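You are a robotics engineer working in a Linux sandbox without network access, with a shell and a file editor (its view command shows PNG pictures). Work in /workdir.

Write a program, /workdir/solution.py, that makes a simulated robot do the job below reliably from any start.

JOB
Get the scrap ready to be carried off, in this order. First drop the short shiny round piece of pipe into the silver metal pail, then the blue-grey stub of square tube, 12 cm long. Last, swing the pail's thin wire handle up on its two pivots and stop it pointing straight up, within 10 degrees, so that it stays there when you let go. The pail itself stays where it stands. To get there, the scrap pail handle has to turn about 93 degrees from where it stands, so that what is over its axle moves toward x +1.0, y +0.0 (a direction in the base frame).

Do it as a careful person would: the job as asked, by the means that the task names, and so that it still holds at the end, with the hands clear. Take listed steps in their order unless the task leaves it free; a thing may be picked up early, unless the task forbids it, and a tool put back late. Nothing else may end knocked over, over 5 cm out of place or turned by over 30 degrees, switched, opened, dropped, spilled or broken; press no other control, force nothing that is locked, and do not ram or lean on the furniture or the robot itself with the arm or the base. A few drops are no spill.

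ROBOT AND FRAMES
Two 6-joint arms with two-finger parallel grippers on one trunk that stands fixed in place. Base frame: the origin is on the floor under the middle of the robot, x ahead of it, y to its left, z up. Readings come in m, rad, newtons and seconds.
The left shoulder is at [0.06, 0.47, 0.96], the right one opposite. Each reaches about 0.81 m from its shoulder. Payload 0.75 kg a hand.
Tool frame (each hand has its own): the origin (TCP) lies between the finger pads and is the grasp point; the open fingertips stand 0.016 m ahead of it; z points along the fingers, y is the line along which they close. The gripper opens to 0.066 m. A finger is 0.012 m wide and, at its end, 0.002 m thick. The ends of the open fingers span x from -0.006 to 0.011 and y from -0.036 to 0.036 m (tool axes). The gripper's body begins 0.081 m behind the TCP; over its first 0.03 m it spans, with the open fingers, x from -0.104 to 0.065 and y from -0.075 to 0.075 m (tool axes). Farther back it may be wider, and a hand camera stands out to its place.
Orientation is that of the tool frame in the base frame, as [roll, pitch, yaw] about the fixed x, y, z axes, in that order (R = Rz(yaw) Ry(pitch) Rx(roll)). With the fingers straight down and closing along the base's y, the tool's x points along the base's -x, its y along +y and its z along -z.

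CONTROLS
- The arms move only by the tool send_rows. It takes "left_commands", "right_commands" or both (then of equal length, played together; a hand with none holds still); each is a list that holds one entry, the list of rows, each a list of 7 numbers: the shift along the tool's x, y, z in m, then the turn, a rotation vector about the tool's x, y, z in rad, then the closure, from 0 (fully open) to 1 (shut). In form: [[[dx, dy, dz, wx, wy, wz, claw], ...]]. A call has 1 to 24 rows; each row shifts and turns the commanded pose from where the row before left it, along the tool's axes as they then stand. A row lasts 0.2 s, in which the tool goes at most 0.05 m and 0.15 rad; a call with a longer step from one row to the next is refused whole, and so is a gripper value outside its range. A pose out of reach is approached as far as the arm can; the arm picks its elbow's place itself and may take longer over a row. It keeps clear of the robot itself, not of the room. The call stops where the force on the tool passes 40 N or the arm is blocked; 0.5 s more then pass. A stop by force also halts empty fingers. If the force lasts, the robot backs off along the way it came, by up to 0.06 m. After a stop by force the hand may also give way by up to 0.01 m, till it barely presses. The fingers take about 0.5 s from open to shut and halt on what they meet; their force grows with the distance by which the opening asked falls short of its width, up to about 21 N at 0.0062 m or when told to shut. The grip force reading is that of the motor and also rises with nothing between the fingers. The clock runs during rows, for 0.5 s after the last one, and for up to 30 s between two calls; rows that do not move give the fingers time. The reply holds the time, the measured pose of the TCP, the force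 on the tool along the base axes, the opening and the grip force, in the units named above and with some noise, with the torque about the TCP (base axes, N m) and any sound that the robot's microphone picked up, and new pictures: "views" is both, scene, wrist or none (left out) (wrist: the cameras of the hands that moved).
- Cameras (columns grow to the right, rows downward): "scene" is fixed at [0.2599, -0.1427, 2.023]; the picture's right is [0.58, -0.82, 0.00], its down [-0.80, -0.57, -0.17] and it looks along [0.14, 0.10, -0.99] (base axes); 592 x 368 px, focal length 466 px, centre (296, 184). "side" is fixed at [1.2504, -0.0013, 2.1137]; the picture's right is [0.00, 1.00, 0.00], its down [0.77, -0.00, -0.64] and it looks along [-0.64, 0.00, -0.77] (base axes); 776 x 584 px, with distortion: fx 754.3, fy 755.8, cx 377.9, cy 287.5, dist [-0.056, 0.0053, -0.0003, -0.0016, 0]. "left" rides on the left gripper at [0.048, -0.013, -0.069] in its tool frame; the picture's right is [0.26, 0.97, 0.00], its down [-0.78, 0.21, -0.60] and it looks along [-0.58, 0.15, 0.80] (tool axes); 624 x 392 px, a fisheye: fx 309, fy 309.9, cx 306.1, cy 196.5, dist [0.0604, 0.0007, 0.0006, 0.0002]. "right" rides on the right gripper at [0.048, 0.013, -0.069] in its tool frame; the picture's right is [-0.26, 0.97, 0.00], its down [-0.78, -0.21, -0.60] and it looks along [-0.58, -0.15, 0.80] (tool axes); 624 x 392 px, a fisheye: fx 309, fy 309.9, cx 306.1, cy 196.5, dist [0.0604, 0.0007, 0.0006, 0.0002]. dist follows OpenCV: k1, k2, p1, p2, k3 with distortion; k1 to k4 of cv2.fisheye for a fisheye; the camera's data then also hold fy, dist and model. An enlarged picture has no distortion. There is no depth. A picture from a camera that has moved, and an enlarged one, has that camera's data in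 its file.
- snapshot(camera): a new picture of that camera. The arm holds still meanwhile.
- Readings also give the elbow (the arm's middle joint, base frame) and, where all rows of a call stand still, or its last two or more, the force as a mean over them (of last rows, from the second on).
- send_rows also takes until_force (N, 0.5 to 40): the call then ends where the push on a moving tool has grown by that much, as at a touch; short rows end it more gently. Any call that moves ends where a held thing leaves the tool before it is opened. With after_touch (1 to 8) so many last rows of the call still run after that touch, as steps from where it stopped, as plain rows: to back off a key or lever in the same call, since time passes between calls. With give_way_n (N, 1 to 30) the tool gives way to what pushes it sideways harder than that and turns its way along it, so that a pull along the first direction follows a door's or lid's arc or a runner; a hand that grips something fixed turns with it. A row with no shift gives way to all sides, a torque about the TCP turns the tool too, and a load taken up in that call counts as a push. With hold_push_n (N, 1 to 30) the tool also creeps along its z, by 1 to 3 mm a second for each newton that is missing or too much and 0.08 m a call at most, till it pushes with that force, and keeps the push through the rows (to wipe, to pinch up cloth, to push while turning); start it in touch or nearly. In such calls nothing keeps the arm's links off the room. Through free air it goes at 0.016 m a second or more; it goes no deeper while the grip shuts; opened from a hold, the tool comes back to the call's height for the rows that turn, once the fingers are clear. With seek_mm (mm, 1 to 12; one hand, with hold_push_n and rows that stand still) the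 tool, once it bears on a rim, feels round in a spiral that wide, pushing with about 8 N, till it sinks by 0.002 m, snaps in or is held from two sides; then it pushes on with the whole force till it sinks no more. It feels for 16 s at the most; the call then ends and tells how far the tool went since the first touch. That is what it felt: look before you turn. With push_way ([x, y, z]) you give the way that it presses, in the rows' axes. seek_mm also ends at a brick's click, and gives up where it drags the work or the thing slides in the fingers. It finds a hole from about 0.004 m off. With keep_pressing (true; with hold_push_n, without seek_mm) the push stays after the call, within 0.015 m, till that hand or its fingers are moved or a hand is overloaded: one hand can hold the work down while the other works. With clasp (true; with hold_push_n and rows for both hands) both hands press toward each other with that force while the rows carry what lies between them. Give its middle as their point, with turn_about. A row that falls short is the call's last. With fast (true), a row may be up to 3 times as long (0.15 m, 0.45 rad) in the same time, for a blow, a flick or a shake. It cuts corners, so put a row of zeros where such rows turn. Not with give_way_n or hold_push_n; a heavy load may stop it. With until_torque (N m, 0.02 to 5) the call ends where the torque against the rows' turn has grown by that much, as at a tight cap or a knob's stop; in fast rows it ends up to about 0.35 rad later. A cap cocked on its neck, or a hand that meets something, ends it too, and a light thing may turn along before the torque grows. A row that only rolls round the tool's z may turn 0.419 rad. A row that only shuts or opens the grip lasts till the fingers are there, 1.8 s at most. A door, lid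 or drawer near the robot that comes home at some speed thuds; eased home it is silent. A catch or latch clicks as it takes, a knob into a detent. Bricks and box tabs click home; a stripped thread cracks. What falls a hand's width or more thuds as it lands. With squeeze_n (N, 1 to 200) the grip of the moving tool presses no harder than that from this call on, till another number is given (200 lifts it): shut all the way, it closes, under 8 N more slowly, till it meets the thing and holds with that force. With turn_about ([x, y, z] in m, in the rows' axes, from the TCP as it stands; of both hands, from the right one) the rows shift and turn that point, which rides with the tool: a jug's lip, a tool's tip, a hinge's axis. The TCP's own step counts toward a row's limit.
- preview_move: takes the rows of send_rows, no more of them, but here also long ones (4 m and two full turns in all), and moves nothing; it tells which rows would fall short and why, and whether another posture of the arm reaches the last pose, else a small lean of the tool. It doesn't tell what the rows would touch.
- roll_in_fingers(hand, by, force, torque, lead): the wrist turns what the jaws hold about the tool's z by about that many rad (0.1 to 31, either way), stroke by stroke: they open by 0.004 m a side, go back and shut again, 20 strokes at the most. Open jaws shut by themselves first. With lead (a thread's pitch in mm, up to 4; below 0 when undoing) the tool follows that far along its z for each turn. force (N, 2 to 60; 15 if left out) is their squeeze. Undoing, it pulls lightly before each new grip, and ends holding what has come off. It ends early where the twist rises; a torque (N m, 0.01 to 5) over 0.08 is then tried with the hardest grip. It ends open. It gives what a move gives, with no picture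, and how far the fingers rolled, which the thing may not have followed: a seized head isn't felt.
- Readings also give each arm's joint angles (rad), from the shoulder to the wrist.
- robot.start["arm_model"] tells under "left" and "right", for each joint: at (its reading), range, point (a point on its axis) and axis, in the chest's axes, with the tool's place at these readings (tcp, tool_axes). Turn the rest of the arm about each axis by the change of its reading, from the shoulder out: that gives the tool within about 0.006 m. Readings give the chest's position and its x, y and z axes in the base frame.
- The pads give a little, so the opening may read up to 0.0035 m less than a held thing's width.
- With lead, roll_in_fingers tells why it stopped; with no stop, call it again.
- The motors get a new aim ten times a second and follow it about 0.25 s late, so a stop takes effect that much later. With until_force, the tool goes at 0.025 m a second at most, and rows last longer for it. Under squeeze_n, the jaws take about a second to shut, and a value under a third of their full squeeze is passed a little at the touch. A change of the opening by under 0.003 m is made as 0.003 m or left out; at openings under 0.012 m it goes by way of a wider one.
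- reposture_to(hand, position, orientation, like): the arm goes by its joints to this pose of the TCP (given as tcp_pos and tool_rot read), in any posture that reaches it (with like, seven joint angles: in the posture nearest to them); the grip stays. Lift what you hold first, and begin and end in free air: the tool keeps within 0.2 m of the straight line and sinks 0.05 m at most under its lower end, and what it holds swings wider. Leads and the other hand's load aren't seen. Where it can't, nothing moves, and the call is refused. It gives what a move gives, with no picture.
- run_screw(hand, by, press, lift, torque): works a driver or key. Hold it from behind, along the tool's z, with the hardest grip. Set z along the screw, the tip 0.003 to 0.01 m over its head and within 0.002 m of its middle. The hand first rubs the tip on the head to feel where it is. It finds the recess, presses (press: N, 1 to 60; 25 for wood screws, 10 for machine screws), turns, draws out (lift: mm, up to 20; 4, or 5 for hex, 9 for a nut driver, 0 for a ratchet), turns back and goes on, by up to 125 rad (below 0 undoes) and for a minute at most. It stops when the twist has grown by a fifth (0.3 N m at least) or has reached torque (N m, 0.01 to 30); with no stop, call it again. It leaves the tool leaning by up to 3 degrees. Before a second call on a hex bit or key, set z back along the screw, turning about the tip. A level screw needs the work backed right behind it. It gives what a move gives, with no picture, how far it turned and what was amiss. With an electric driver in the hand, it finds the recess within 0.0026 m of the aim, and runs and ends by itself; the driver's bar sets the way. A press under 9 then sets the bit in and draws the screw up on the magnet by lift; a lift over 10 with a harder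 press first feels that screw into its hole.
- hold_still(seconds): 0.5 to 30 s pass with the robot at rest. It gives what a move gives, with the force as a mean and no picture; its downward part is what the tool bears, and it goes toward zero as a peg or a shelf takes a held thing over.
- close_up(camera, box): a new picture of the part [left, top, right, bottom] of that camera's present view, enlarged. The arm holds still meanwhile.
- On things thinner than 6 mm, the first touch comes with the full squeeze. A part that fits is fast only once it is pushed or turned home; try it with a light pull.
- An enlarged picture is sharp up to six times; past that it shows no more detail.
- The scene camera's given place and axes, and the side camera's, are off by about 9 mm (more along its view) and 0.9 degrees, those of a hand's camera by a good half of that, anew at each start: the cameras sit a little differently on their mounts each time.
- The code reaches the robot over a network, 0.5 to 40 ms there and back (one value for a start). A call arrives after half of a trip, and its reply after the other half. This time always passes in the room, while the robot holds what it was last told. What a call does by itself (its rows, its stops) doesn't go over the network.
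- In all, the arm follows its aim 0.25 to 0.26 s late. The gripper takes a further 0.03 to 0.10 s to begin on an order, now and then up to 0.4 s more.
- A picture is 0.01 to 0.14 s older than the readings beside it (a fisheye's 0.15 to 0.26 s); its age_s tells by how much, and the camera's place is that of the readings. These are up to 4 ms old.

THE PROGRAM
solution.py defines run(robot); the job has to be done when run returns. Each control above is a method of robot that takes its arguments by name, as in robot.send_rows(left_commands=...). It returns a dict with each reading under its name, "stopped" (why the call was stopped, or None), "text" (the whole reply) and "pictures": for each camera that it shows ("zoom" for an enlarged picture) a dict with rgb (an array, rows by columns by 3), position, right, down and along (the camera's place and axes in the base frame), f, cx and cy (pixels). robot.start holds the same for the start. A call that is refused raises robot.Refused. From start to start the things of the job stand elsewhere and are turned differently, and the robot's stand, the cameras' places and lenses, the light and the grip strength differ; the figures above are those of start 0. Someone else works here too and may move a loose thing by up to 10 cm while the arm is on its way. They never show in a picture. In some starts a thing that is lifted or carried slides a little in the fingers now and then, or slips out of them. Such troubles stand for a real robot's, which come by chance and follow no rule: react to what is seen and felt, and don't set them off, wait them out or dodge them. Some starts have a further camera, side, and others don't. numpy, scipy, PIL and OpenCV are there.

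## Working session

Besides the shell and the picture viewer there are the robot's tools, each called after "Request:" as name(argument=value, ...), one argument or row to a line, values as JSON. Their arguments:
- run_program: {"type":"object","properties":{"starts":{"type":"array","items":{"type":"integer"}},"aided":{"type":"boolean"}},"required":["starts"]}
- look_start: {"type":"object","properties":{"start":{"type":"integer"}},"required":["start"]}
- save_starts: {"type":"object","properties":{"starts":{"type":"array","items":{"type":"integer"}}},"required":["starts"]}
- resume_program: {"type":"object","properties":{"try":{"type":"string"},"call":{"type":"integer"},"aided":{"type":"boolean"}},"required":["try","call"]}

Start 0 reads:
time: 0.0
left_tcp_pos: [0.3005, 0.4703, 1.1577]
left_tool_rot: [-3.14, -0.009, 3.14]
left_wrist_force: [0.4, 0.9, -0.4]
left_torque: [0.04, 0.04, 0.01]
left_grip_width: 0.066
left_grasp_force: 0.1
left_joint angles: [-0.002, -0.335, 0.0, 1.585, 0.002, 1.901, -0.003]
left_elbow: [0.017, 0.47, 1.2629]
right_tcp_pos: [0.3003, -0.4705, 1.1581]
right_tool_rot: [-3.14, -0.007, 3.136]
right_wrist_force: [-1.0, -0.3, -1.1]
right_torque: [-0.01, -0.08, 0.02]
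right_grip_width: 0.066
right_grasp_force: 0.3
right_joint angles: [-0.002, -0.337, 0.0, 1.585, -0.002, 1.901, 0.003]
right_elbow: [0.0171, -0.47, 1.263]
chest position: [-0.0, -0.0001, 0.9601]
chest axes: [[1.0, 0.0, 0.0], [0.0, 1.0, 0.0], [0.0, 0.0, 1.0]]
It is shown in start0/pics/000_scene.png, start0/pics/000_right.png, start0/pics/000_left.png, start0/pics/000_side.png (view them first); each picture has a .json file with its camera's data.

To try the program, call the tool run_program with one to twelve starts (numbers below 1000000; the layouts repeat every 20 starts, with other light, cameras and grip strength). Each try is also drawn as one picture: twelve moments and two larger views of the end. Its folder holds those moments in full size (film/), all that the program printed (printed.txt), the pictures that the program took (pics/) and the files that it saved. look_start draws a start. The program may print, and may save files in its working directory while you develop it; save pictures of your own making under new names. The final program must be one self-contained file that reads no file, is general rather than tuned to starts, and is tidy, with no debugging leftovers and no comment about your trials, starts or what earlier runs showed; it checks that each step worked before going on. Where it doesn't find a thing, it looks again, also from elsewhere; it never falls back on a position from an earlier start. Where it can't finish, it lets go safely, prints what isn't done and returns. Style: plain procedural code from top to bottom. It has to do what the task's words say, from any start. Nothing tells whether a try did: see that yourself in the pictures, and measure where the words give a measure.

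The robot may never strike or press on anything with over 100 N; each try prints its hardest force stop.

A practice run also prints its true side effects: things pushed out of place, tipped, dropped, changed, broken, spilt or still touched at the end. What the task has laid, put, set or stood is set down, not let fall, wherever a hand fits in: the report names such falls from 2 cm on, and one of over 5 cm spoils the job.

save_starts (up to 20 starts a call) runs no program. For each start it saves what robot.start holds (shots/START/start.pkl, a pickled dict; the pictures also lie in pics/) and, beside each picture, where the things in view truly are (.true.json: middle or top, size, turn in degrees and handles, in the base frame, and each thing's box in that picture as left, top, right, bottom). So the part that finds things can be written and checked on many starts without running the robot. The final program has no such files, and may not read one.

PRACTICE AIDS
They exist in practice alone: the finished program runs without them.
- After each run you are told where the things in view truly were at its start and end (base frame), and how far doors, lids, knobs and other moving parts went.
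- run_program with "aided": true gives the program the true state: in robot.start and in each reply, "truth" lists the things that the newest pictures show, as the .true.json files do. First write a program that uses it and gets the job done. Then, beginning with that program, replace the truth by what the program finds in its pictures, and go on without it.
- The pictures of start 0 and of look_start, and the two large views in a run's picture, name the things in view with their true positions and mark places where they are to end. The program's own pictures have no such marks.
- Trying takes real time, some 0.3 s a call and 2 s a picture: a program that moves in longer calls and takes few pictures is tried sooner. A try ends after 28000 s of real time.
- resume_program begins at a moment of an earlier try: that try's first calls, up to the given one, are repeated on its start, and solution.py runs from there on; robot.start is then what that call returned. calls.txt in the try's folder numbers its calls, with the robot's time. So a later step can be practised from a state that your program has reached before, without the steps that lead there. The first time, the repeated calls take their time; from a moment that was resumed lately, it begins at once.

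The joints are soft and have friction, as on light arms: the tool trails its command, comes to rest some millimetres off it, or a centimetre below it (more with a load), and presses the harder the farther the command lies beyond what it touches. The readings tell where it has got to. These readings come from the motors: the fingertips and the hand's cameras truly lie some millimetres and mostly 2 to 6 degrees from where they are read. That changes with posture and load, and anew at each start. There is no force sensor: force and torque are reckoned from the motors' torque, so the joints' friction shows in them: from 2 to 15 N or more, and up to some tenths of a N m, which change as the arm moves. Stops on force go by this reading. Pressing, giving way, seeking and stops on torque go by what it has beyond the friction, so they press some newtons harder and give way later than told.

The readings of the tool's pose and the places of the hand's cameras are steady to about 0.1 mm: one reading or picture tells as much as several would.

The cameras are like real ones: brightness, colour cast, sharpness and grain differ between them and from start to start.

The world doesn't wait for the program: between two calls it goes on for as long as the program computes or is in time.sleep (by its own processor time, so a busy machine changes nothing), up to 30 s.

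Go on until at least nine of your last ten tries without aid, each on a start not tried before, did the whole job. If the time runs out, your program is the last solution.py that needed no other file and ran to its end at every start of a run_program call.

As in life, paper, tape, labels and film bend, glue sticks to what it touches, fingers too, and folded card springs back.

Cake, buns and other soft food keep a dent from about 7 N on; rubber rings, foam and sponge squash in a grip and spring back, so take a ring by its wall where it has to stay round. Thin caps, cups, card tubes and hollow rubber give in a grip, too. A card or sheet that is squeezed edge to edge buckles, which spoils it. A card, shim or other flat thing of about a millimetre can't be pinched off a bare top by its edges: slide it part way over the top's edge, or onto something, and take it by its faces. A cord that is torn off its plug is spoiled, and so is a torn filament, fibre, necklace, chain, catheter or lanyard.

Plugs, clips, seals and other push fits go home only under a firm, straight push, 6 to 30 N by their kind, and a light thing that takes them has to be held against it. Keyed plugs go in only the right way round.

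```bash
cd /workdir; ls -laR . | head -50; cat start0/pics/*.json; nproc; free -g; python3 -c "import cv2, scipy, numpy, sys; print(cv2.__version__, scipy.__version__, numpy.__version__, sys.version)"
```

```text
.:
total 16
drwxr-xr-x  4 agent agent 4096 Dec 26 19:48 .
drwxr-xr-x 22 root  root  4096 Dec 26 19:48 ..
drwxr-xr-x  2 agent agent 4096 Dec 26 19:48 pics
drwxr-xr-x  3 agent agent 4096 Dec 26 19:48 start0

./pics:
total 8
drwxr-xr-x 2 agent agent 4096 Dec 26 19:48 .
drwxr-xr-x 4 agent agent 4096 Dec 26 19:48 ..

./start0:
total 12
drwxr-xr-x 3 agent agent 4096 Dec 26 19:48 .
drwxr-xr-x 4 agent agent 4096 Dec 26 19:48 ..
drwxr-xr-x 2 agent agent 4096 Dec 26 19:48 pics

./start0/pics:
total 1700
drwxr-xr-x 2 agent agent   4096 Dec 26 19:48 .
drwxr-xr-x 3 agent agent   4096 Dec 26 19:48 ..
-rw-r--r-- 1 agent agent    274 Jan  1  1970 000_left.json
-rw-r--r-- 1 agent agent 357275 Jan  1  1970 000_left.png
-rw-r--r-- 1 agent agent    275 Jan  1  1970 000_right.json
-rw-r--r-- 1 agent agent 378068 Jan  1  1970 000_right.png
-rw-r--r-- 1 agent agent    197 Jan  1  1970 000_scene.json
-rw-r--r-- 1 agent agent 328439 Jan  1  1970 000_scene.png
-rw-r--r-- 1 agent agent    274 Jan  1  1970 000_side.json
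-rw-r--r-- 1 agent agent 642362 Jan  1  1970 000_side.png
{"position": [0.2526, 0.4575, 1.2279], "right": [-0.2539, 0.9672, -0.0001], "down": [0.7798, 0.2047, 0.5916], "along": [0.5722, 0.1501, -0.8062], "f": 309.0, "cx": 306.1, "cy": 196.5, "fy": 309.9, "dist": [0.0604, 0.0007, 0.0006, 0.0002], "model": "fisheye", "age_s": 0.251}{"position": [0.2531, -0.4568, 1.2273], "right": [0.2615, 0.9652, -0.0028], "down": [0.7769, -0.2088, 0.594], "along": [0.5727, -0.1575, -0.8045], "f": 309.0, "cx": 306.1, "cy": 196.5, "fy": 309.9, "dist": [0.0604, 0.0007, 0.0006, 0.0002], "model": "fisheye", "age_s": 0.195}{"position": [0.2599, -0.1427, 2.023], "right": [0.5781, -0.816, 0.0], "down": [-0.8041, -0.5697, -0.1698], "along": [0.1385, 0.0981, -0.9855], "f": 466.4, "cx": 296.0, "cy": 184.0, "age_s": 0.087}{"position": [1.2504, -0.0013, 2.1137], "right": [0.0007, 1.0, 0.0], "down": [0.7705, -0.0006, -0.6374], "along": [-0.6374, 0.0005, -0.7705], "f": 754.3, "cx": 377.9, "cy": 287.5, "fy": 755.8, "dist": [-0.056, 0.0053, -0.0003, -0.0016, 0], "model": "radial", "age_s": 0.092}2
               total        used        free      shared  buff/cache   available
Mem:               3           0           3           0           0           3
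Swap:              0           0           0
4.12.0 1.16.1 2.3.5 3.13.15 (main, Aug  5 2026, 12:25:43) [GCC 15.3.0]
```

View /workdir/start0/pics/000_scene.png

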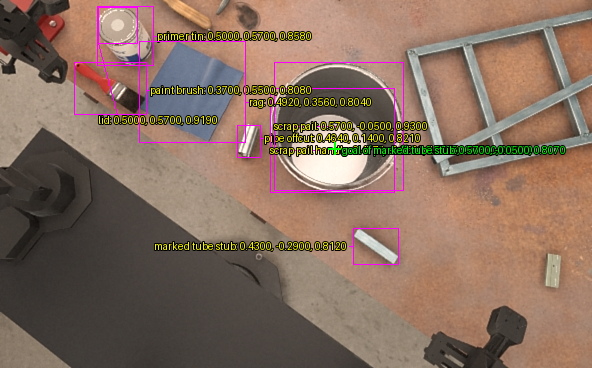

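View /workdir/start0/pics/000_side.png

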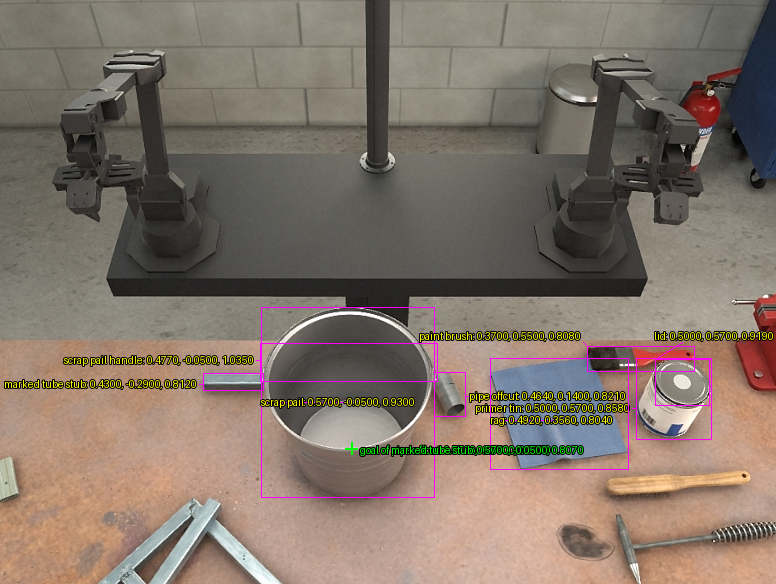

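View /workdir/start0/pics/000_left.png

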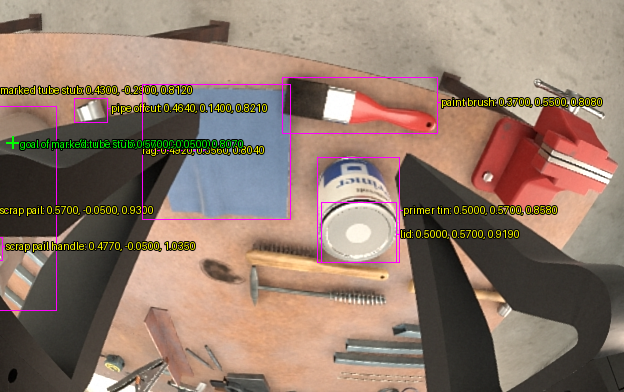

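View /workdir/start0/pics/000_right.png

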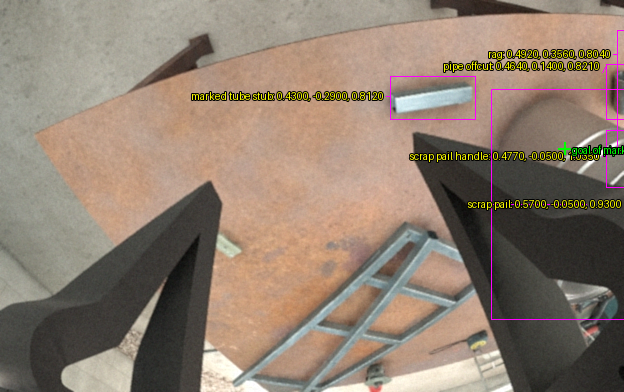

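Request:
save_starts(
  starts=[0,1,2,3,4,5,6,7,8,9,10,11,12,13,14,15,16,17,18,19],
)

```text
shots/0: start.pkl, pics/000_scene.true.json, pics/000_right.true.json, pics/000_left.true.json, pics/000_side.true.json
shots/1: start.pkl, pics/000_scene.true.json, pics/000_right.true.json, pics/000_left.true.json, pics/000_side.true.json
shots/2: start.pkl, pics/000_scene.true.json, pics/000_right.true.json, pics/000_left.true.json, pics/000_side.true.json
shots/3: start.pkl, pics/000_scene.true.json, pics/000_right.true.json, pics/000_left.true.json, pics/000_side.true.json
shots/4: start.pkl, pics/000_scene.true.json, pics/000_right.true.json, pics/000_left.true.json, pics/000_side.true.json
shots/5: start.pkl, pics/000_scene.true.json, pics/000_right.true.json, pics/000_left.true.json, pics/000_side.true.json
shots/6: start.pkl, pics/000_scene.true.json, pics/000_right.true.json, pics/000_left.true.json, pics/000_side.true.json
shots/7: start.pkl, pics/000_scene.true.json, pics/000_right.true.json, pics/000_left.true.json, pics/000_side.true.json
shots/8: start.pkl, pics/000_scene.true.json, pics/000_right.true.json, pics/000_left.true.json, pics/000_side.true.json
shots/9: start.pkl, pics/000_scene.true.json, pics/000_right.true.json, pics/000_left.true.json, pics/000_side.true.json
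shots/10: start.pkl, pics/000_scene.true.json, pics/000_right.true.json, pics/000_left.true.json, pics/000_side.true.json
shots/11: start.pkl, pics/000_scene.true.json, pics/000_right.true.json, pics/000_left.true.json, pics/000_side.true.json
shots/12: start.pkl, pics/000_scene.true.json, pics/000_right.true.json, pics/000_left.true.json, pics/000_side.true.json
shots/13: start.pkl, pics/000_scene.true.json, pics/000_right.true.json, pics/000_left.true.json, pics/000_side.true.json
shots/14: start.pkl, pics/000_scene.true.json, pics/000_right.true.json, pics/000_left.true.json, pics/000_side.true.json
shots/15: start.pkl, pics/000_scene.true.json, pics/000_right.true.json, pics/000_left.true.json, pics/000_side.true.json
shots/16: start.pkl, pics/000_scene.true.json, pics/000_right.true.json, pics/000_left.true.json, pics/000_side.true.json
shots/17: start.pkl, pics/000_scene.true.json, pics/000_right.true.json, pics/000_left.true.json, pics/000_side.true.json
shots/18: start.pkl, pics/000_scene.true.json, pics/000_right.true.json, pics/000_left.true.json, pics/000_side.true.json
shots/19: start.pkl, pics/000_scene.true.json, pics/000_right.true.json, pics/000_left.true.json, pics/000_side.true.json
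```

```bash
cd /workdir; ls -R shots/0 shots/1; cat shots/0/pics/000_scene.true.json; echo; python3 -c "
import pickle
s=pickle.load(open('shots/0/start.pkl','rb'))
for k,v in s.items():
    if k=='pictures':
        for c,p in v.items(): print(c,{a:(b.shape if a=='rgb' else b) for a,b in p.items()})
    else: print(k,':',v)
"
```

```text
shots/0:
pics
start.pkl

shots/0/pics:
000_left.json
000_left.png
000_left.true.json
000_right.json
000_right.png
000_right.true.json
000_scene.json
000_scene.png
000_scene.true.json
000_side.json
000_side.png
000_side.true.json

shots/1:
pics
start.pkl

shots/1/pics:
000_left.json
000_left.png
000_left.true.json
000_right.json
000_right.png
000_right.true.json
000_scene.json
000_scene.png
000_scene.true.json
000_side.json
000_side.png
000_side.true.json
{"time_s": 0.0, "things": [{"name": "pipe offcut", "centre": [0.464, 0.14, 0.821], "size": [0.076, 0.042, 0.042], "yaw": -161.0, "tilt": 0, "foot_top_z": [0.8, 0.842], "box": [237, 125, 260, 157]}, {"name": "scrap pail", "centre": [0.57, -0.05, 0.93], "size": [0.28, 0.276, 0.26], "yaw": -90.0, "tilt": 0, "foot_top_z": [0.8, 1.06], "box": [274, 62, 403, 190]}, {"name": "marked tube stub", "centre": [0.43, -0.29, 0.812], "size": [0.12, 0.025, 0.025], "yaw": -90.0, "tilt": 0, "foot_top_z": [0.8, 0.825], "box": [353, 228, 398, 264]}, {"name": "scrap pail handle", "centre": [0.477, -0.05, 1.035], "handles": [[0.424, -0.05, 1.032]], "moves": "turns", "axis": [0.0, -1.0, 0.0], "pivot": [0.57, -0.05, 1.04], "now": 93.0, "shut_open": [93.0, -93.0], "box": [270, 88, 394, 192]}, {"name": "lid", "centre": [0.5, 0.57, 0.919], "size": [0.105, 0.105, 0.004], "yaw": -90.0, "tilt": 0, "foot_top_z": [0.918, 0.921], "box": [98, 7, 137, 43]}, {"name": "paint brush", "centre": [0.37, 0.55, 0.808], "size":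 [0.22, 0.051, 0.017], "yaw": -88.0, "tilt": 2, "foot_top_z": [0.799, 0.818], "handles": [[0.368, 0.614, 0.808]], "box": [74, 62, 146, 114]}, {"name": "primer tin", "centre": [0.5, 0.57, 0.858], "size": [0.106, 0.106, 0.117], "yaw": -90.0, "tilt": 0, "foot_top_z": [0.8, 0.917], "box": [97, 6, 153, 65]}, {"name": "rag", "centre": [0.492, 0.356, 0.804], "corners": [[0.618, 0.269, 0.803], [0.584, 0.479, 0.803], [0.367, 0.447, 0.802], [0.403, 0.231, 0.804]], "top_z": 0.817, "own_corners": [[0.367, 0.447, 0.802], [0.403, 0.231, 0.804], [0.618, 0.269, 0.803], [0.584, 0.479, 0.803]], "lies_open": 1.0, "box": [139, 41, 245, 142]}]}
stopped : None
text : time: 0.0
left_tcp_pos: [0.3005, 0.4703, 1.1577]
left_tool_rot: [-3.14, -0.009, 3.14]
left_wrist_force: [0.4, 0.9, -0.4]
left_torque: [0.04, 0.04, 0.01]
left_grip_width: 0.066
left_grasp_force: 0.1
left_joint angles: [-0.002, -0.335, 0.0, 1.585, 0.002, 1.901, -0.003]
left_elbow: [0.017, 0.47, 1.2629]
right_tcp_pos: [0.3003, -0.4705, 1.1581]
right_tool_rot: [-3.14, -0.007, 3.136]
right_wrist_force: [-1.0, -0.3, -1.1]
right_torque: [-0.01, -0.08, 0.02]
right_grip_width: 0.066
right_grasp_force: 0.3
right_joint angles: [-0.002, -0.337, 0.0, 1.585, -0.002, 1.901, 0.003]
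right_elbow: [0.0171, -0.47, 1.263]
chest position: [-0.0, -0.0001, 0.9601]
chest axes: [[1.0, 0.0, 0.0], [0.0, 1.0, 0.0], [0.0, 0.0, 1.0]]
time : 0.0
left_tcp_pos : [0.3005, 0.4703, 1.1577]
left_tool_rot : [-3.14, -0.009, 3.14]
left_wrist_force : [0.4, 0.9, -0.4]
left_torque : [0.04, 0.04, 0.01]
left_grip_width : 0.066
left_grasp_force : 0.1
left_joint angles : [-0.002, -0.335, 0.0, 1.585, 0.002, 1.901, -0.003]
left_elbow : [0.017, 0.47, 1.2629]
right_tcp_pos : [0.3003, -0.4705, 1.1581]
right_tool_rot : [-3.14, -0.007, 3.136]
right_wrist_force : [-1.0, -0.3, -1.1]
right_torque : [-0.01, -0.08, 0.02]
right_grip_width : 0.066
right_grasp_force : 0.3
right_joint angles : [-0.002, -0.337, 0.0, 1.585, -0.002, 1.901, 0.003]
right_elbow : [0.0171, -0.47, 1.263]
chest position : [-0.0, -0.0001, 0.9601]
chest axes : [[1.0, 0.0, 0.0], [0.0, 1.0, 0.0], [0.0, 0.0, 1.0]]
scene {'position': array([ 0.2599, -0.1427,  2.023 ]), 'right': array([ 0.5781, -0.816 ,  0.    ]), 'down': array([-0.8041, -0.5697, -0.1698]), 'along': array([ 0.1385,  0.0981, -0.9855]), 'f': 466.4, 'cx': 296.0, 'cy': 184.0, 'age_s': 0.087, 'rgb': (368, 592, 3)}
right {'position': array([ 0.2531, -0.4568,  1.2273]), 'right': array([ 0.2615,  0.9652, -0.0028]), 'down': array([ 0.7769, -0.2088,  0.594 ]), 'along': array([ 0.5727, -0.1575, -0.8045]), 'f': 309.0, 'cx': 306.1, 'cy': 196.5, 'fy': 309.9, 'dist': array([0.0604, 0.0007, 0.0006, 0.0002]), 'model': 'fisheye', 'age_s': 0.195, 'rgb': (392, 624, 3)}
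left {'position': array([0.2526, 0.4575, 1.2279]), 'right': array([-2.539e-01,  9.672e-01, -1.000e-04]), 'down': array([0.7798, 0.2047, 0.5916]), 'along': array([ 0.5722,  0.1501, -0.8062]), 'f': 309.0, 'cx': 306.1, 'cy': 196.5, 'fy': 309.9, 'dist': array([0.0604, 0.0007, 0.0006, 0.0002]), 'model': 'fisheye', 'age_s': 0.251, 'rgb': (392, 624, 3)}
side {'position': array([ 1.2504e+00, -1.3000e-03,  2.1137e+00]), 'right': array([7.e-04, 1.e+00, 0.e+00]), 'down': array([ 7.705e-01, -6.000e-04, -6.374e-01]), 'along': array([-6.374e-01,  5.000e-04, -7.705e-01]), 'f': 754.3, 'cx': 377.9, 'cy': 287.5, 'fy': 755.8, 'dist': array([-0.056 ,  0.0053, -0.0003, -0.0016,  0.    ]), 'model': 'radial', 'age_s': 0.092, 'rgb': (584, 776, 3)}
arm_model : {'left': {'at': [-0.00175, -0.3358, 0.0, 1.58546, 0.0014, 1.90084, -0.00384], 'range': [[-3.05433, 3.05433], [-1.81514, 1.22173], [0.0, 0.0], [0.03491, 3.10669], [-3.05433, 3.05433], [-1.8326, 2.19911], [-3.05433, 3.05433]], 'point': [[0.06, 0.47, -0.048], [0.06, 0.47, 0.0], [0.06, 0.47, 0.0], [0.0174, 0.4699, 0.3029], [0.2071, 0.4703, 0.366], [0.302, 0.4704, 0.3976], [0.3011, 0.4703, 0.2928]], 'axis': [[0.0, 0.0, -1.0], [-0.0018, 1.0, 0.0], [0.0, 0.0, 0.0], [-0.0018, 1.0, 0.0], [-0.9489, -0.0017, -0.3156], [-0.0013, 1.0, -0.0014], [0.0089, 0.0014, 1.0]], 'slides': [False, False, False, False, False, False, False], 'tcp': [0.3003, 0.4701, 0.1978], 'tool_axes': [[-1.0, 0.0017, 0.0081], [0.0017, 1.0, -0.0014], [-0.0081, -0.0014, -1.0]]}, 'right': {'at': [-0.00122, -0.33667, 0.0, 1.58476, -0.00157, 1.90049, 0.00279], 'range': [[-3.05433, 3.05433], [-1.81514, 1.22173], [0.0, 0.0], [0.03491, 3.10669], [-3.05433, 3.05433], [-1.8326, 2.19911], [-3.05433, 3.05433]], 'point': [[0.06, -0.47, -0.0481], [0.06, -0.47, 0.0], [0.06, -0.47, 0.0], [0.0171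, -0.4699, 0.3028], [0.2068, -0.4702, 0.3663], [0.3016, -0.4703, 0.398], [0.3009, -0.4705, 0.2932]], 'axis': [[0.0, 0.0, 1.0], [0.0013, 1.0, 0.0], [0.0, 0.0, 0.0], [0.0013, 1.0, 0.0], [0.9484, -0.0012, 0.3172], [0.0018, 1.0, -0.0015], [-0.007, -0.0015, -1.0]], 'slides': [False, False, False, False, False, False, False], 'tcp': [0.3003, -0.4706, 0.1982], 'tool_axes': [[-1.0, 0.0054, 0.0062], [0.0054, 1.0, -0.0015], [-0.0062, -0.0015, -1.0]]}}
```

```bash
cd /workdir; cat > summ.py <<'E'
import pickle,json,glob,sys
import numpy as np
def truth(s):
    T={}
    for f in sorted(glob.glob(f'shots/{s}/pics/*.true.json')):
        for t in json.load(open(f))['things']:
            T.setdefault(t['name'],t)
    return T
if __name__=='__main__':
  for s in map(int,sys.argv[1:]):
    st=pickle.load(open(f'shots/{s}/start.pkl','rb'))
    T=truth(s)
    print('==',s,list(st['pictures']),st['pictures']['scene']['position'],st['pictures']['scene']['f'],st['pictures']['scene']['rgb'].shape,st['left_tcp_pos'],st['right_tcp_pos'],st['chest position'])
    for n,t in T.items():
        if n in('pipe offcut','scrap pail','marked tube stub'): print('   ',n,t['centre'],t['size'],t['yaw'],t['tilt'],t['foot_top_z'])
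        elif n=='scrap pail handle': print('   ',n,{k:v for k,v in t.items() if k not in('name','box','moves')})
    print('    others',[(n,t['centre'][:2]) for n,t in T.items() if n not in ('pipe offcut','scrap pail','marked tube stub','scrap pail handle')])
E
python3 summ.py $(seq 0 19)
```

```text
== 0 ['scene', 'right', 'left', 'side'] [ 0.2599 -0.1427  2.023 ] 466.4 (368, 592, 3) [0.3005, 0.4703, 1.1577] [0.3003, -0.4705, 1.1581] [-0.0, -0.0001, 0.9601]
    pipe offcut [0.464, 0.14, 0.821] [0.076, 0.042, 0.042] -161.0 0 [0.8, 0.842]
    scrap pail [0.57, -0.05, 0.93] [0.28, 0.276, 0.26] -90.0 0 [0.8, 1.06]
    marked tube stub [0.43, -0.29, 0.812] [0.12, 0.025, 0.025] -90.0 0 [0.8, 0.825]
    scrap pail handle {'centre': [0.477, -0.05, 1.035], 'handles': [[0.424, -0.05, 1.032]], 'axis': [0.0, -1.0, 0.0], 'pivot': [0.57, -0.05, 1.04], 'now': 93.0, 'shut_open': [93.0, -93.0]}
    others [('lid', [0.5, 0.57]), ('paint brush', [0.37, 0.55]), ('primer tin', [0.5, 0.57]), ('rag', [0.492, 0.356])]
== 1 ['scene', 'right', 'left', 'side'] [ 0.0977 -0.1592  1.9899] 417.0 (368, 592, 3) [0.3001, 0.4698, 1.1582] [0.3004, -0.4701, 1.1581] [0.0, -0.0, 0.96]
    pipe offcut [0.421, 0.235, 0.821] [0.076, 0.042, 0.042] -153.0 0 [0.8, 0.842]
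    scrap pail [0.47, 0.0, 0.93] [0.28, 0.276, 0.26] -90.0 0 [0.8, 1.06]
    marked tube stub [0.33, -0.24, 0.812] [0.12, 0.025, 0.025] -90.0 0 [0.8, 0.825]
    scrap pail handle {'centre': [0.377, 0.0, 1.035], 'handles': [[0.324, 0.0, 1.032]], 'axis': [0.0, -1.0, 0.0], 'pivot': [0.47, 0.0, 1.04], 'now': 93.0, 'shut_open': [93.0, -93.0]}
    others [('lid', [0.4, 0.62]), ('primer tin', [0.4, 0.62]), ('paint brush', [0.27, 0.6]), ('rag', [0.392, 0.406]), ('wire brush', [0.56, 0.6])]
== 2 ['scene', 'right', 'left', 'side'] [0.4649 0.0344 2.0356] 449.9 (368, 592, 3) [0.3003, 0.47, 1.1584] [0.3004, -0.4699, 1.1583] [0.0, -0.0, 0.9601]
    pipe offcut [0.353, 0.315, 0.821] [0.076, 0.042, 0.042] 135.0 0 [0.8, 0.842]
    scrap pail [0.52, 0.1, 0.93] [0.28, 0.276, 0.26] -90.0 0 [0.8, 1.06]
    marked tube stub [0.38, -0.14, 0.812] [0.12, 0.025, 0.025] -90.0 0 [0.8, 0.825]
    scrap pail handle {'centre': [0.427, 0.1, 1.035], 'handles': [[0.374, 0.1, 1.032]], 'axis': [0.0, -1.0, 0.0], 'pivot': [0.52, 0.1, 1.04], 'now': 93.0, 'shut_open': [93.0, -93.0]}
    others [('lid', [0.45, 0.72]), ('rag', [0.442, 0.506]), ('paint brush', [0.32, 0.7]), ('primer tin', [0.45, 0.72])]
== 3 ['scene', 'right', 'left', 'side'] [0.086  0.0252 1.9892] 438.1 (368, 592, 3) [0.3004, 0.4695, 1.1581] [0.3006, -0.4696, 1.1585] [0.0001, 0.0001, 0.96]
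    pipe offcut [0.508, 0.261, 0.821] [0.076, 0.042, 0.042] -167.0 0 [0.8, 0.842]
    scrap pail [0.52, 0.05, 0.93] [0.28, 0.276, 0.26] -90.0 0 [0.8, 1.06]
    marked tube stub [0.38, -0.19, 0.812] [0.12, 0.025, 0.025] -90.0 0 [0.8, 0.825]
    scrap pail handle {'centre': [0.427, 0.05, 1.035], 'handles': [[0.374, 0.05, 1.032]], 'axis': [0.0, -1.0, 0.0], 'pivot': [0.52, 0.05, 1.04], 'now': 93.0, 'shut_open': [93.0, -93.0]}
    others [('lid', [0.45, 0.67]), ('rag', [0.442, 0.456]), ('paint brush', [0.32, 0.65]), ('primer tin', [0.45, 0.67])]
== 4 ['scene', 'right', 'left', 'side'] [ 0.2074 -0.3208  1.9646] 464.6 (368, 592, 3) [0.3007, 0.4701, 1.1575] [0.3002, -0.4696, 1.1586] [-0.0001, 0.0001, 0.9598]
    pipe offcut [0.393, 0.156, 0.821] [0.076, 0.042, 0.042] 96.0 0 [0.8, 0.842]
    scrap pail [0.52, -0.05, 0.93] [0.28, 0.276, 0.26] -90.0 0 [0.8, 1.06]
    marked tube stub [0.38, -0.29, 0.812] [0.12, 0.025, 0.025] -90.0 0 [0.8, 0.825]
    scrap pail handle {'centre': [0.427, -0.05, 1.035], 'handles': [[0.374, -0.05, 1.032]], 'axis': [0.0, -1.0, 0.0], 'pivot': [0.52, -0.05, 1.04], 'now': 93.0, 'shut_open': [93.0, -93.0]}
    others [('lid', [0.45, 0.57]), ('paint brush', [0.32, 0.55]), ('primer tin', [0.45, 0.57]), ('rag', [0.442, 0.356])]
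== 5 ['scene', 'right', 'left', 'side'] [ 0.482  -0.2169  1.9988] 505.5 (368, 592, 3) [0.3003, 0.4706, 1.1578] [0.3008, -0.4699, 1.1583] [0.0, -0.0001, 0.9602]
    pipe offcut [0.317, 0.198, 0.821] [0.076, 0.042, 0.042] 100.0 0 [0.8, 0.842]
    scrap pail [0.52, 0.05, 0.93] [0.28, 0.276, 0.26] -90.0 0 [0.8, 1.06]
    marked tube stub [0.38, -0.19, 0.812] [0.12, 0.025, 0.025] -90.0 0 [0.8, 0.825]
    scrap pail handle {'centre': [0.427, 0.05, 1.035], 'handles': [[0.374, 0.05, 1.032]], 'axis': [0.0, -1.0, 0.0], 'pivot': [0.52, 0.05, 1.04], 'now': 93.0, 'shut_open': [93.0, -93.0]}
    others [('lid', [0.45, 0.67]), ('rag', [0.442, 0.456]), ('paint brush', [0.32, 0.65]), ('primer tin', [0.45, 0.67])]
== 6 ['scene', 'right', 'left', 'side'] [-0.0287 -0.0752  2.3335] 505.5 (368, 592, 3) [0.3002, 0.4702, 1.1584] [0.3004, -0.4702, 1.1586] [-0.0, 0.0, 0.9599]
    pipe offcut [0.268, 0.226, 0.821] [0.076, 0.042, 0.042] -6.0 0 [0.8, 0.842]
    scrap pail [0.47, 0.0, 0.93] [0.28, 0.276, 0.26] -90.0 0 [0.8, 1.06]
    marked tube stub [0.33, -0.24, 0.812] [0.12, 0.025, 0.025] -90.0 0 [0.8, 0.825]
    scrap pail handle {'centre': [0.377, 0.0, 1.035], 'handles': [[0.324, 0.0, 1.032]], 'axis': [0.0, -1.0, 0.0], 'pivot': [0.47, 0.0, 1.04], 'now': 93.0, 'shut_open': [93.0, -93.0]}
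    others [('lid', [0.4, 0.62]), ('primer tin', [0.4, 0.62]), ('rag', [0.392, 0.406]), ('paint brush', [0.27, 0.6]), ('wire brush', [0.56, 0.6])]
== 7 ['scene', 'right', 'left', 'side'] [ 0.3421 -0.0955  2.0427] 505.5 (368, 592, 3) [0.3, 0.4696, 1.158] [0.3003, -0.4705, 1.1582] [0.0, 0.0002, 0.96]
    pipe offcut [0.398, 0.178, 0.821] [0.076, 0.042, 0.042] 167.0 0 [0.8, 0.842]
    scrap pail [0.57, -0.05, 0.93] [0.28, 0.276, 0.26] -90.0 0 [0.8, 1.06]
    marked tube stub [0.43, -0.29, 0.812] [0.12, 0.025, 0.025] -90.0 0 [0.8, 0.825]
    scrap pail handle {'centre': [0.477, -0.05, 1.035], 'handles': [[0.424, -0.05, 1.032]], 'axis': [0.0, -1.0, 0.0], 'pivot': [0.57, -0.05, 1.04], 'now': 93.0, 'shut_open': [93.0, -93.0]}
    others [('lid', [0.5, 0.57]), ('paint brush', [0.37, 0.55]), ('primer tin', [0.5, 0.57]), ('rag', [0.492, 0.356])]
== 8 ['scene', 'right', 'left', 'side'] [0.3729 0.1372 2.0232] 505.5 (368, 592, 3) [0.3003, 0.4697, 1.1583] [0.3005, -0.4702, 1.1585] [-0.0001, -0.0001, 0.9598]
    pipe offcut [0.455, 0.22, 0.821] [0.076, 0.042, 0.042] -17.0 0 [0.8, 0.842]
    scrap pail [0.47, 0.0, 0.93] [0.28, 0.276, 0.26] -90.0 0 [0.8, 1.06]
    marked tube stub [0.33, -0.24, 0.812] [0.12, 0.025, 0.025] -90.0 0 [0.8, 0.825]
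    scrap pail handle {'centre': [0.377, 0.0, 1.035], 'handles': [[0.324, 0.0, 1.032]], 'axis': [0.0, -1.0, 0.0], 'pivot': [0.47, 0.0, 1.04], 'now': 93.0, 'shut_open': [93.0, -93.0]}
    others [('lid', [0.4, 0.62]), ('primer tin', [0.4, 0.62]), ('rag', [0.392, 0.406]), ('paint brush', [0.27, 0.6]), ('wire brush', [0.56, 0.6])]
== 9 ['scene', 'right', 'left', 'side'] [0.6421 0.1334 1.9964] 478.2 (368, 592, 3) [0.3004, 0.4699, 1.1582] [0.3006, -0.4695, 1.1581] [0.0001, 0.0, 0.9602]
    pipe offcut [0.522, 0.267, 0.821] [0.076, 0.042, 0.042] 40.0 0 [0.8, 0.842]
    scrap pail [0.52, 0.05, 0.93] [0.28, 0.276, 0.26] -90.0 0 [0.8, 1.06]
    marked tube stub [0.38, -0.19, 0.812] [0.12, 0.025, 0.025] -90.0 0 [0.8, 0.825]
    scrap pail handle {'centre': [0.427, 0.05, 1.035], 'handles': [[0.374, 0.05, 1.032]], 'axis': [0.0, -1.0, 0.0], 'pivot': [0.52, 0.05, 1.04], 'now': 93.0, 'shut_open': [93.0, -93.0]}
    others [('lid', [0.45, 0.67]), ('rag', [0.442, 0.456]), ('paint brush', [0.32, 0.65]), ('primer tin', [0.45, 0.67])]
== 10 ['scene', 'right', 'left', 'side'] [0.6984 0.0347 1.9616] 458.0 (368, 592, 3) [0.3007, 0.4702, 1.1585] [0.3006, -0.4696, 1.1579] [0.0002, -0.0001, 0.96]
    pipe offcut [0.398, 0.237, 0.821] [0.076, 0.042, 0.042] -24.0 0 [0.8, 0.842]
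    scrap pail [0.47, 0.0, 0.93] [0.28, 0.276, 0.26] -90.0 0 [0.8, 1.06]
    marked tube stub [0.33, -0.24, 0.812] [0.12, 0.025, 0.025] -90.0 0 [0.8, 0.825]
    scrap pail handle {'centre': [0.377, 0.0, 1.035], 'handles': [[0.324, 0.0, 1.032]], 'axis': [0.0, -1.0, 0.0], 'pivot': [0.47, 0.0, 1.04], 'now': 93.0, 'shut_open': [93.0, -93.0]}
    others [('lid', [0.4, 0.62]), ('primer tin', [0.4, 0.62]), ('rag', [0.392, 0.406]), ('paint brush', [0.27, 0.6]), ('wire brush', [0.56, 0.6])]
== 11 ['scene', 'right', 'left', 'side'] [ 0.1645 -0.146   2.0011] 443.4 (368, 592, 3) [0.3001, 0.4705, 1.1584] [0.3005, -0.4696, 1.1583] [0.0001, -0.0002, 0.96]
    pipe offcut [0.403, 0.148, 0.821] [0.076, 0.042, 0.042] -132.0 0 [0.8, 0.842]
    scrap pail [0.52, -0.05, 0.93] [0.28, 0.276, 0.26] -90.0 0 [0.8, 1.06]
    marked tube stub [0.38, -0.29, 0.812] [0.12, 0.025, 0.025] -90.0 0 [0.8, 0.825]
    scrap pail handle {'centre': [0.427, -0.05, 1.035], 'handles': [[0.374, -0.05, 1.032]], 'axis': [0.0, -1.0, 0.0], 'pivot': [0.52, -0.05, 1.04], 'now': 93.0, 'shut_open': [93.0, -93.0]}
    others [('lid', [0.45, 0.57]), ('paint brush', [0.32, 0.55]), ('primer tin', [0.45, 0.57]), ('rag', [0.442, 0.356])]
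== 12 ['scene', 'right', 'left', 'side'] [0.2628 0.0042 2.0312] 490.0 (368, 592, 3) [0.3007, 0.47, 1.1581] [0.3007, -0.4707, 1.1587] [0.0, 0.0002, 0.9601]
    pipe offcut [0.437, 0.223, 0.821] [0.076, 0.042, 0.042] 81.0 0 [0.8, 0.842]
    scrap pail [0.47, 0.0, 0.93] [0.28, 0.276, 0.26] -90.0 0 [0.8, 1.06]
    marked tube stub [0.33, -0.24, 0.812] [0.12, 0.025, 0.025] -90.0 0 [0.8, 0.825]
    scrap pail handle {'centre': [0.377, 0.0, 1.035], 'handles': [[0.324, 0.0, 1.032]], 'axis': [0.0, -1.0, 0.0], 'pivot': [0.47, 0.0, 1.04], 'now': 93.0, 'shut_open': [93.0, -93.0]}
    others [('lid', [0.4, 0.62]), ('primer tin', [0.4, 0.62]), ('rag', [0.392, 0.406]), ('paint brush', [0.27, 0.6]), ('wire brush', [0.56, 0.6])]
== 13 ['scene', 'right', 'left', 'side'] [0.5447 0.0414 2.0391] 505.5 (368, 592, 3) [0.3004, 0.4702, 1.1576] [0.3006, -0.4701, 1.1584] [-0.0001, -0.0, 0.9599]
    pipe offcut [0.377, 0.124, 0.821] [0.076, 0.042, 0.042] 4.0 0 [0.8, 0.842]
    scrap pail [0.57, -0.05, 0.93] [0.28, 0.276, 0.26] -90.0 0 [0.8, 1.06]
    marked tube stub [0.43, -0.29, 0.812] [0.12, 0.025, 0.025] -90.0 0 [0.8, 0.825]
    scrap pail handle {'centre': [0.477, -0.05, 1.035], 'handles': [[0.424, -0.05, 1.032]], 'axis': [0.0, -1.0, 0.0], 'pivot': [0.57, -0.05, 1.04], 'now': 93.0, 'shut_open': [93.0, -93.0]}
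    others [('lid', [0.5, 0.57]), ('paint brush', [0.37, 0.55]), ('primer tin', [0.5, 0.57]), ('rag', [0.492, 0.356])]
== 14 ['scene', 'right', 'left', 'side'] [0.3653 0.3198 1.9935] 505.5 (368, 592, 3) [0.3003, 0.4694, 1.1584] [0.3004, -0.4702, 1.1586] [0.0001, 0.0001, 0.96]
    pipe offcut [0.535, 0.247, 0.821] [0.076, 0.042, 0.042] 106.0 0 [0.8, 0.842]
    scrap pail [0.57, 0.05, 0.93] [0.28, 0.276, 0.26] -90.0 0 [0.8, 1.06]
    marked tube stub [0.43, -0.19, 0.812] [0.12, 0.025, 0.025] -90.0 0 [0.8, 0.825]
    scrap pail handle {'centre': [0.477, 0.05, 1.035], 'handles': [[0.424, 0.05, 1.032]], 'axis': [0.0, -1.0, 0.0], 'pivot': [0.57, 0.05, 1.04], 'now': 93.0, 'shut_open': [93.0, -93.0]}
    others [('lid', [0.5, 0.67]), ('paint brush', [0.37, 0.65]), ('rag', [0.492, 0.456]), ('primer tin', [0.5, 0.67])]
== 15 ['scene', 'right', 'left', 'side'] [0.3116 0.0806 2.0302] 502.6 (368, 592, 3) [0.3008, 0.4701, 1.1578] [0.3007, -0.4698, 1.1578] [0.0001, 0.0, 0.9601]
    pipe offcut [0.346, 0.294, 0.821] [0.076, 0.042, 0.042] -13.0 0 [0.8, 0.842]
    scrap pail [0.47, 0.1, 0.93] [0.28, 0.276, 0.26] -90.0 0 [0.8, 1.06]
    marked tube stub [0.33, -0.14, 0.812] [0.12, 0.025, 0.025] -90.0 0 [0.8, 0.825]
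    scrap pail handle {'centre': [0.377, 0.1, 1.035], 'handles': [[0.324, 0.1, 1.032]], 'axis': [0.0, -1.0, 0.0], 'pivot': [0.47, 0.1, 1.04], 'now': 93.0, 'shut_open': [93.0, -93.0]}
    others [('lid', [0.4, 0.72]), ('rag', [0.392, 0.506]), ('primer tin', [0.4, 0.72]), ('paint brush', [0.27, 0.7]), ('flat tube offcut', [0.543, -0.546])]
== 16 ['scene', 'right', 'left', 'side'] [ 0.2706 -0.0523  2.032 ] 485.9 (368, 592, 3) [0.3002, 0.4696, 1.1582] [0.3004, -0.4701, 1.1581] [0.0001, 0.0001, 0.9602]
    pipe offcut [0.378, 0.157, 0.821] [0.076, 0.042, 0.042] 130.0 0 [0.8, 0.842]
    scrap pail [0.52, -0.05, 0.93] [0.28, 0.276, 0.26] -90.0 0 [0.8, 1.06]
    marked tube stub [0.38, -0.29, 0.812] [0.12, 0.025, 0.025] -90.0 0 [0.8, 0.825]
    scrap pail handle {'centre': [0.427, -0.05, 1.035], 'handles': [[0.374, -0.05, 1.032]], 'axis': [0.0, -1.0, 0.0], 'pivot': [0.52, -0.05, 1.04], 'now': 93.0, 'shut_open': [93.0, -93.0]}
    others [('lid', [0.45, 0.57]), ('paint brush', [0.32, 0.55]), ('primer tin', [0.45, 0.57]), ('rag', [0.442, 0.356])]
== 17 ['scene', 'right', 'left', 'side'] [ 0.6186 -0.0069  2.0116] 463.9 (368, 592, 3) [0.3004, 0.4701, 1.1579] [0.3001, -0.4702, 1.1583] [-0.0, 0.0002, 0.9601]
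    pipe offcut [0.462, 0.174, 0.821] [0.076, 0.042, 0.042] 140.0 0 [0.8, 0.842]
    scrap pail [0.52, -0.05, 0.93] [0.28, 0.276, 0.26] -90.0 0 [0.8, 1.06]
    marked tube stub [0.38, -0.29, 0.812] [0.12, 0.025, 0.025] -90.0 0 [0.8, 0.825]
    scrap pail handle {'centre': [0.427, -0.05, 1.035], 'handles': [[0.374, -0.05, 1.032]], 'axis': [0.0, -1.0, 0.0], 'pivot': [0.52, -0.05, 1.04], 'now': 93.0, 'shut_open': [93.0, -93.0]}
    others [('lid', [0.45, 0.57]), ('paint brush', [0.32, 0.55]), ('primer tin', [0.45, 0.57]), ('rag', [0.442, 0.356])]
== 18 ['scene', 'right', 'left', 'side'] [0.0152 0.0235 1.9742] 442.1 (368, 592, 3) [0.3001, 0.4704, 1.1582] [0.3006, -0.4695, 1.1588] [-0.0001, 0.0001, 0.96]
    pipe offcut [0.377, 0.2, 0.821] [0.076, 0.042, 0.042] 115.0 0 [0.8, 0.842]
    scrap pail [0.47, 0.0, 0.93] [0.28, 0.276, 0.26] -90.0 0 [0.8, 1.06]
    marked tube stub [0.33, -0.24, 0.812] [0.12, 0.025, 0.025] -90.0 0 [0.8, 0.825]
    scrap pail handle {'centre': [0.377, 0.0, 1.035], 'handles': [[0.324, 0.0, 1.032]], 'axis': [0.0, -1.0, 0.0], 'pivot': [0.47, 0.0, 1.04], 'now': 93.0, 'shut_open': [93.0, -93.0]}
    others [('lid', [0.4, 0.62]), ('primer tin', [0.4, 0.62]), ('rag', [0.392, 0.406]), ('paint brush', [0.27, 0.6]), ('wire brush', [0.56, 0.6])]
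== 19 ['scene', 'right', 'left', 'side'] [0.396  0.0645 2.0331] 505.5 (368, 592, 3) [0.3003, 0.4703, 1.1586] [0.3006, -0.4702, 1.1581] [0.0, -0.0001, 0.9599]
    pipe offcut [0.339, 0.161, 0.821] [0.076, 0.042, 0.042] -83.0 0 [0.8, 0.842]
    scrap pail [0.52, 0.05, 0.93] [0.28, 0.276, 0.26] -90.0 0 [0.8, 1.06]
    marked tube stub [0.38, -0.19, 0.812] [0.12, 0.025, 0.025] -90.0 0 [0.8, 0.825]
    scrap pail handle {'centre': [0.427, 0.05, 1.035], 'handles': [[0.374, 0.05, 1.032]], 'axis': [0.0, -1.0, 0.0], 'pivot': [0.52, 0.05, 1.04], 'now': 93.0, 'shut_open': [93.0, -93.0]}
    others [('lid', [0.45, 0.67]), ('rag', [0.442, 0.456]), ('paint brush', [0.32, 0.65]), ('primer tin', [0.45, 0.67])]
```

```bash
cd /workdir; mkdir -p v; cat > mont.py <<'E'
import pickle,sys,cv2,numpy as np
def mont(ims,cols):
    h=max(i.shape[0] for i in ims);w=max(i.shape[1] for i in ims)
    rows=(len(ims)+cols-1)//cols
    M=np.zeros((rows*h,cols*w,3),np.uint8)
    for k,i in enumerate(ims):
        M[k//cols*h:k//cols*h+i.shape[0],k%cols*w:k%cols*w+i.shape[1]]=i
    return M
if __name__=='__main__':
    cam=sys.argv[1];out=sys.argv[2]
    ims=[]
    for s in sys.argv[3:]:
        st=pickle.load(open(f'shots/{s}/start.pkl','rb'))
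        if cam in st['pictures']:
            im=st['pictures'][cam]['rgb'][...,::-1].copy();cv2.putText(im,s,(5,20),0,0.7,(0,255,255),2);ims.append(im)
    cv2.imwrite(out,mont(ims,3))
E
python3 mont.py scene v/s0.png $(seq 0 8); python3 mont.py scene v/s1.png $(seq 9 19)
```

```text
(no output)
```

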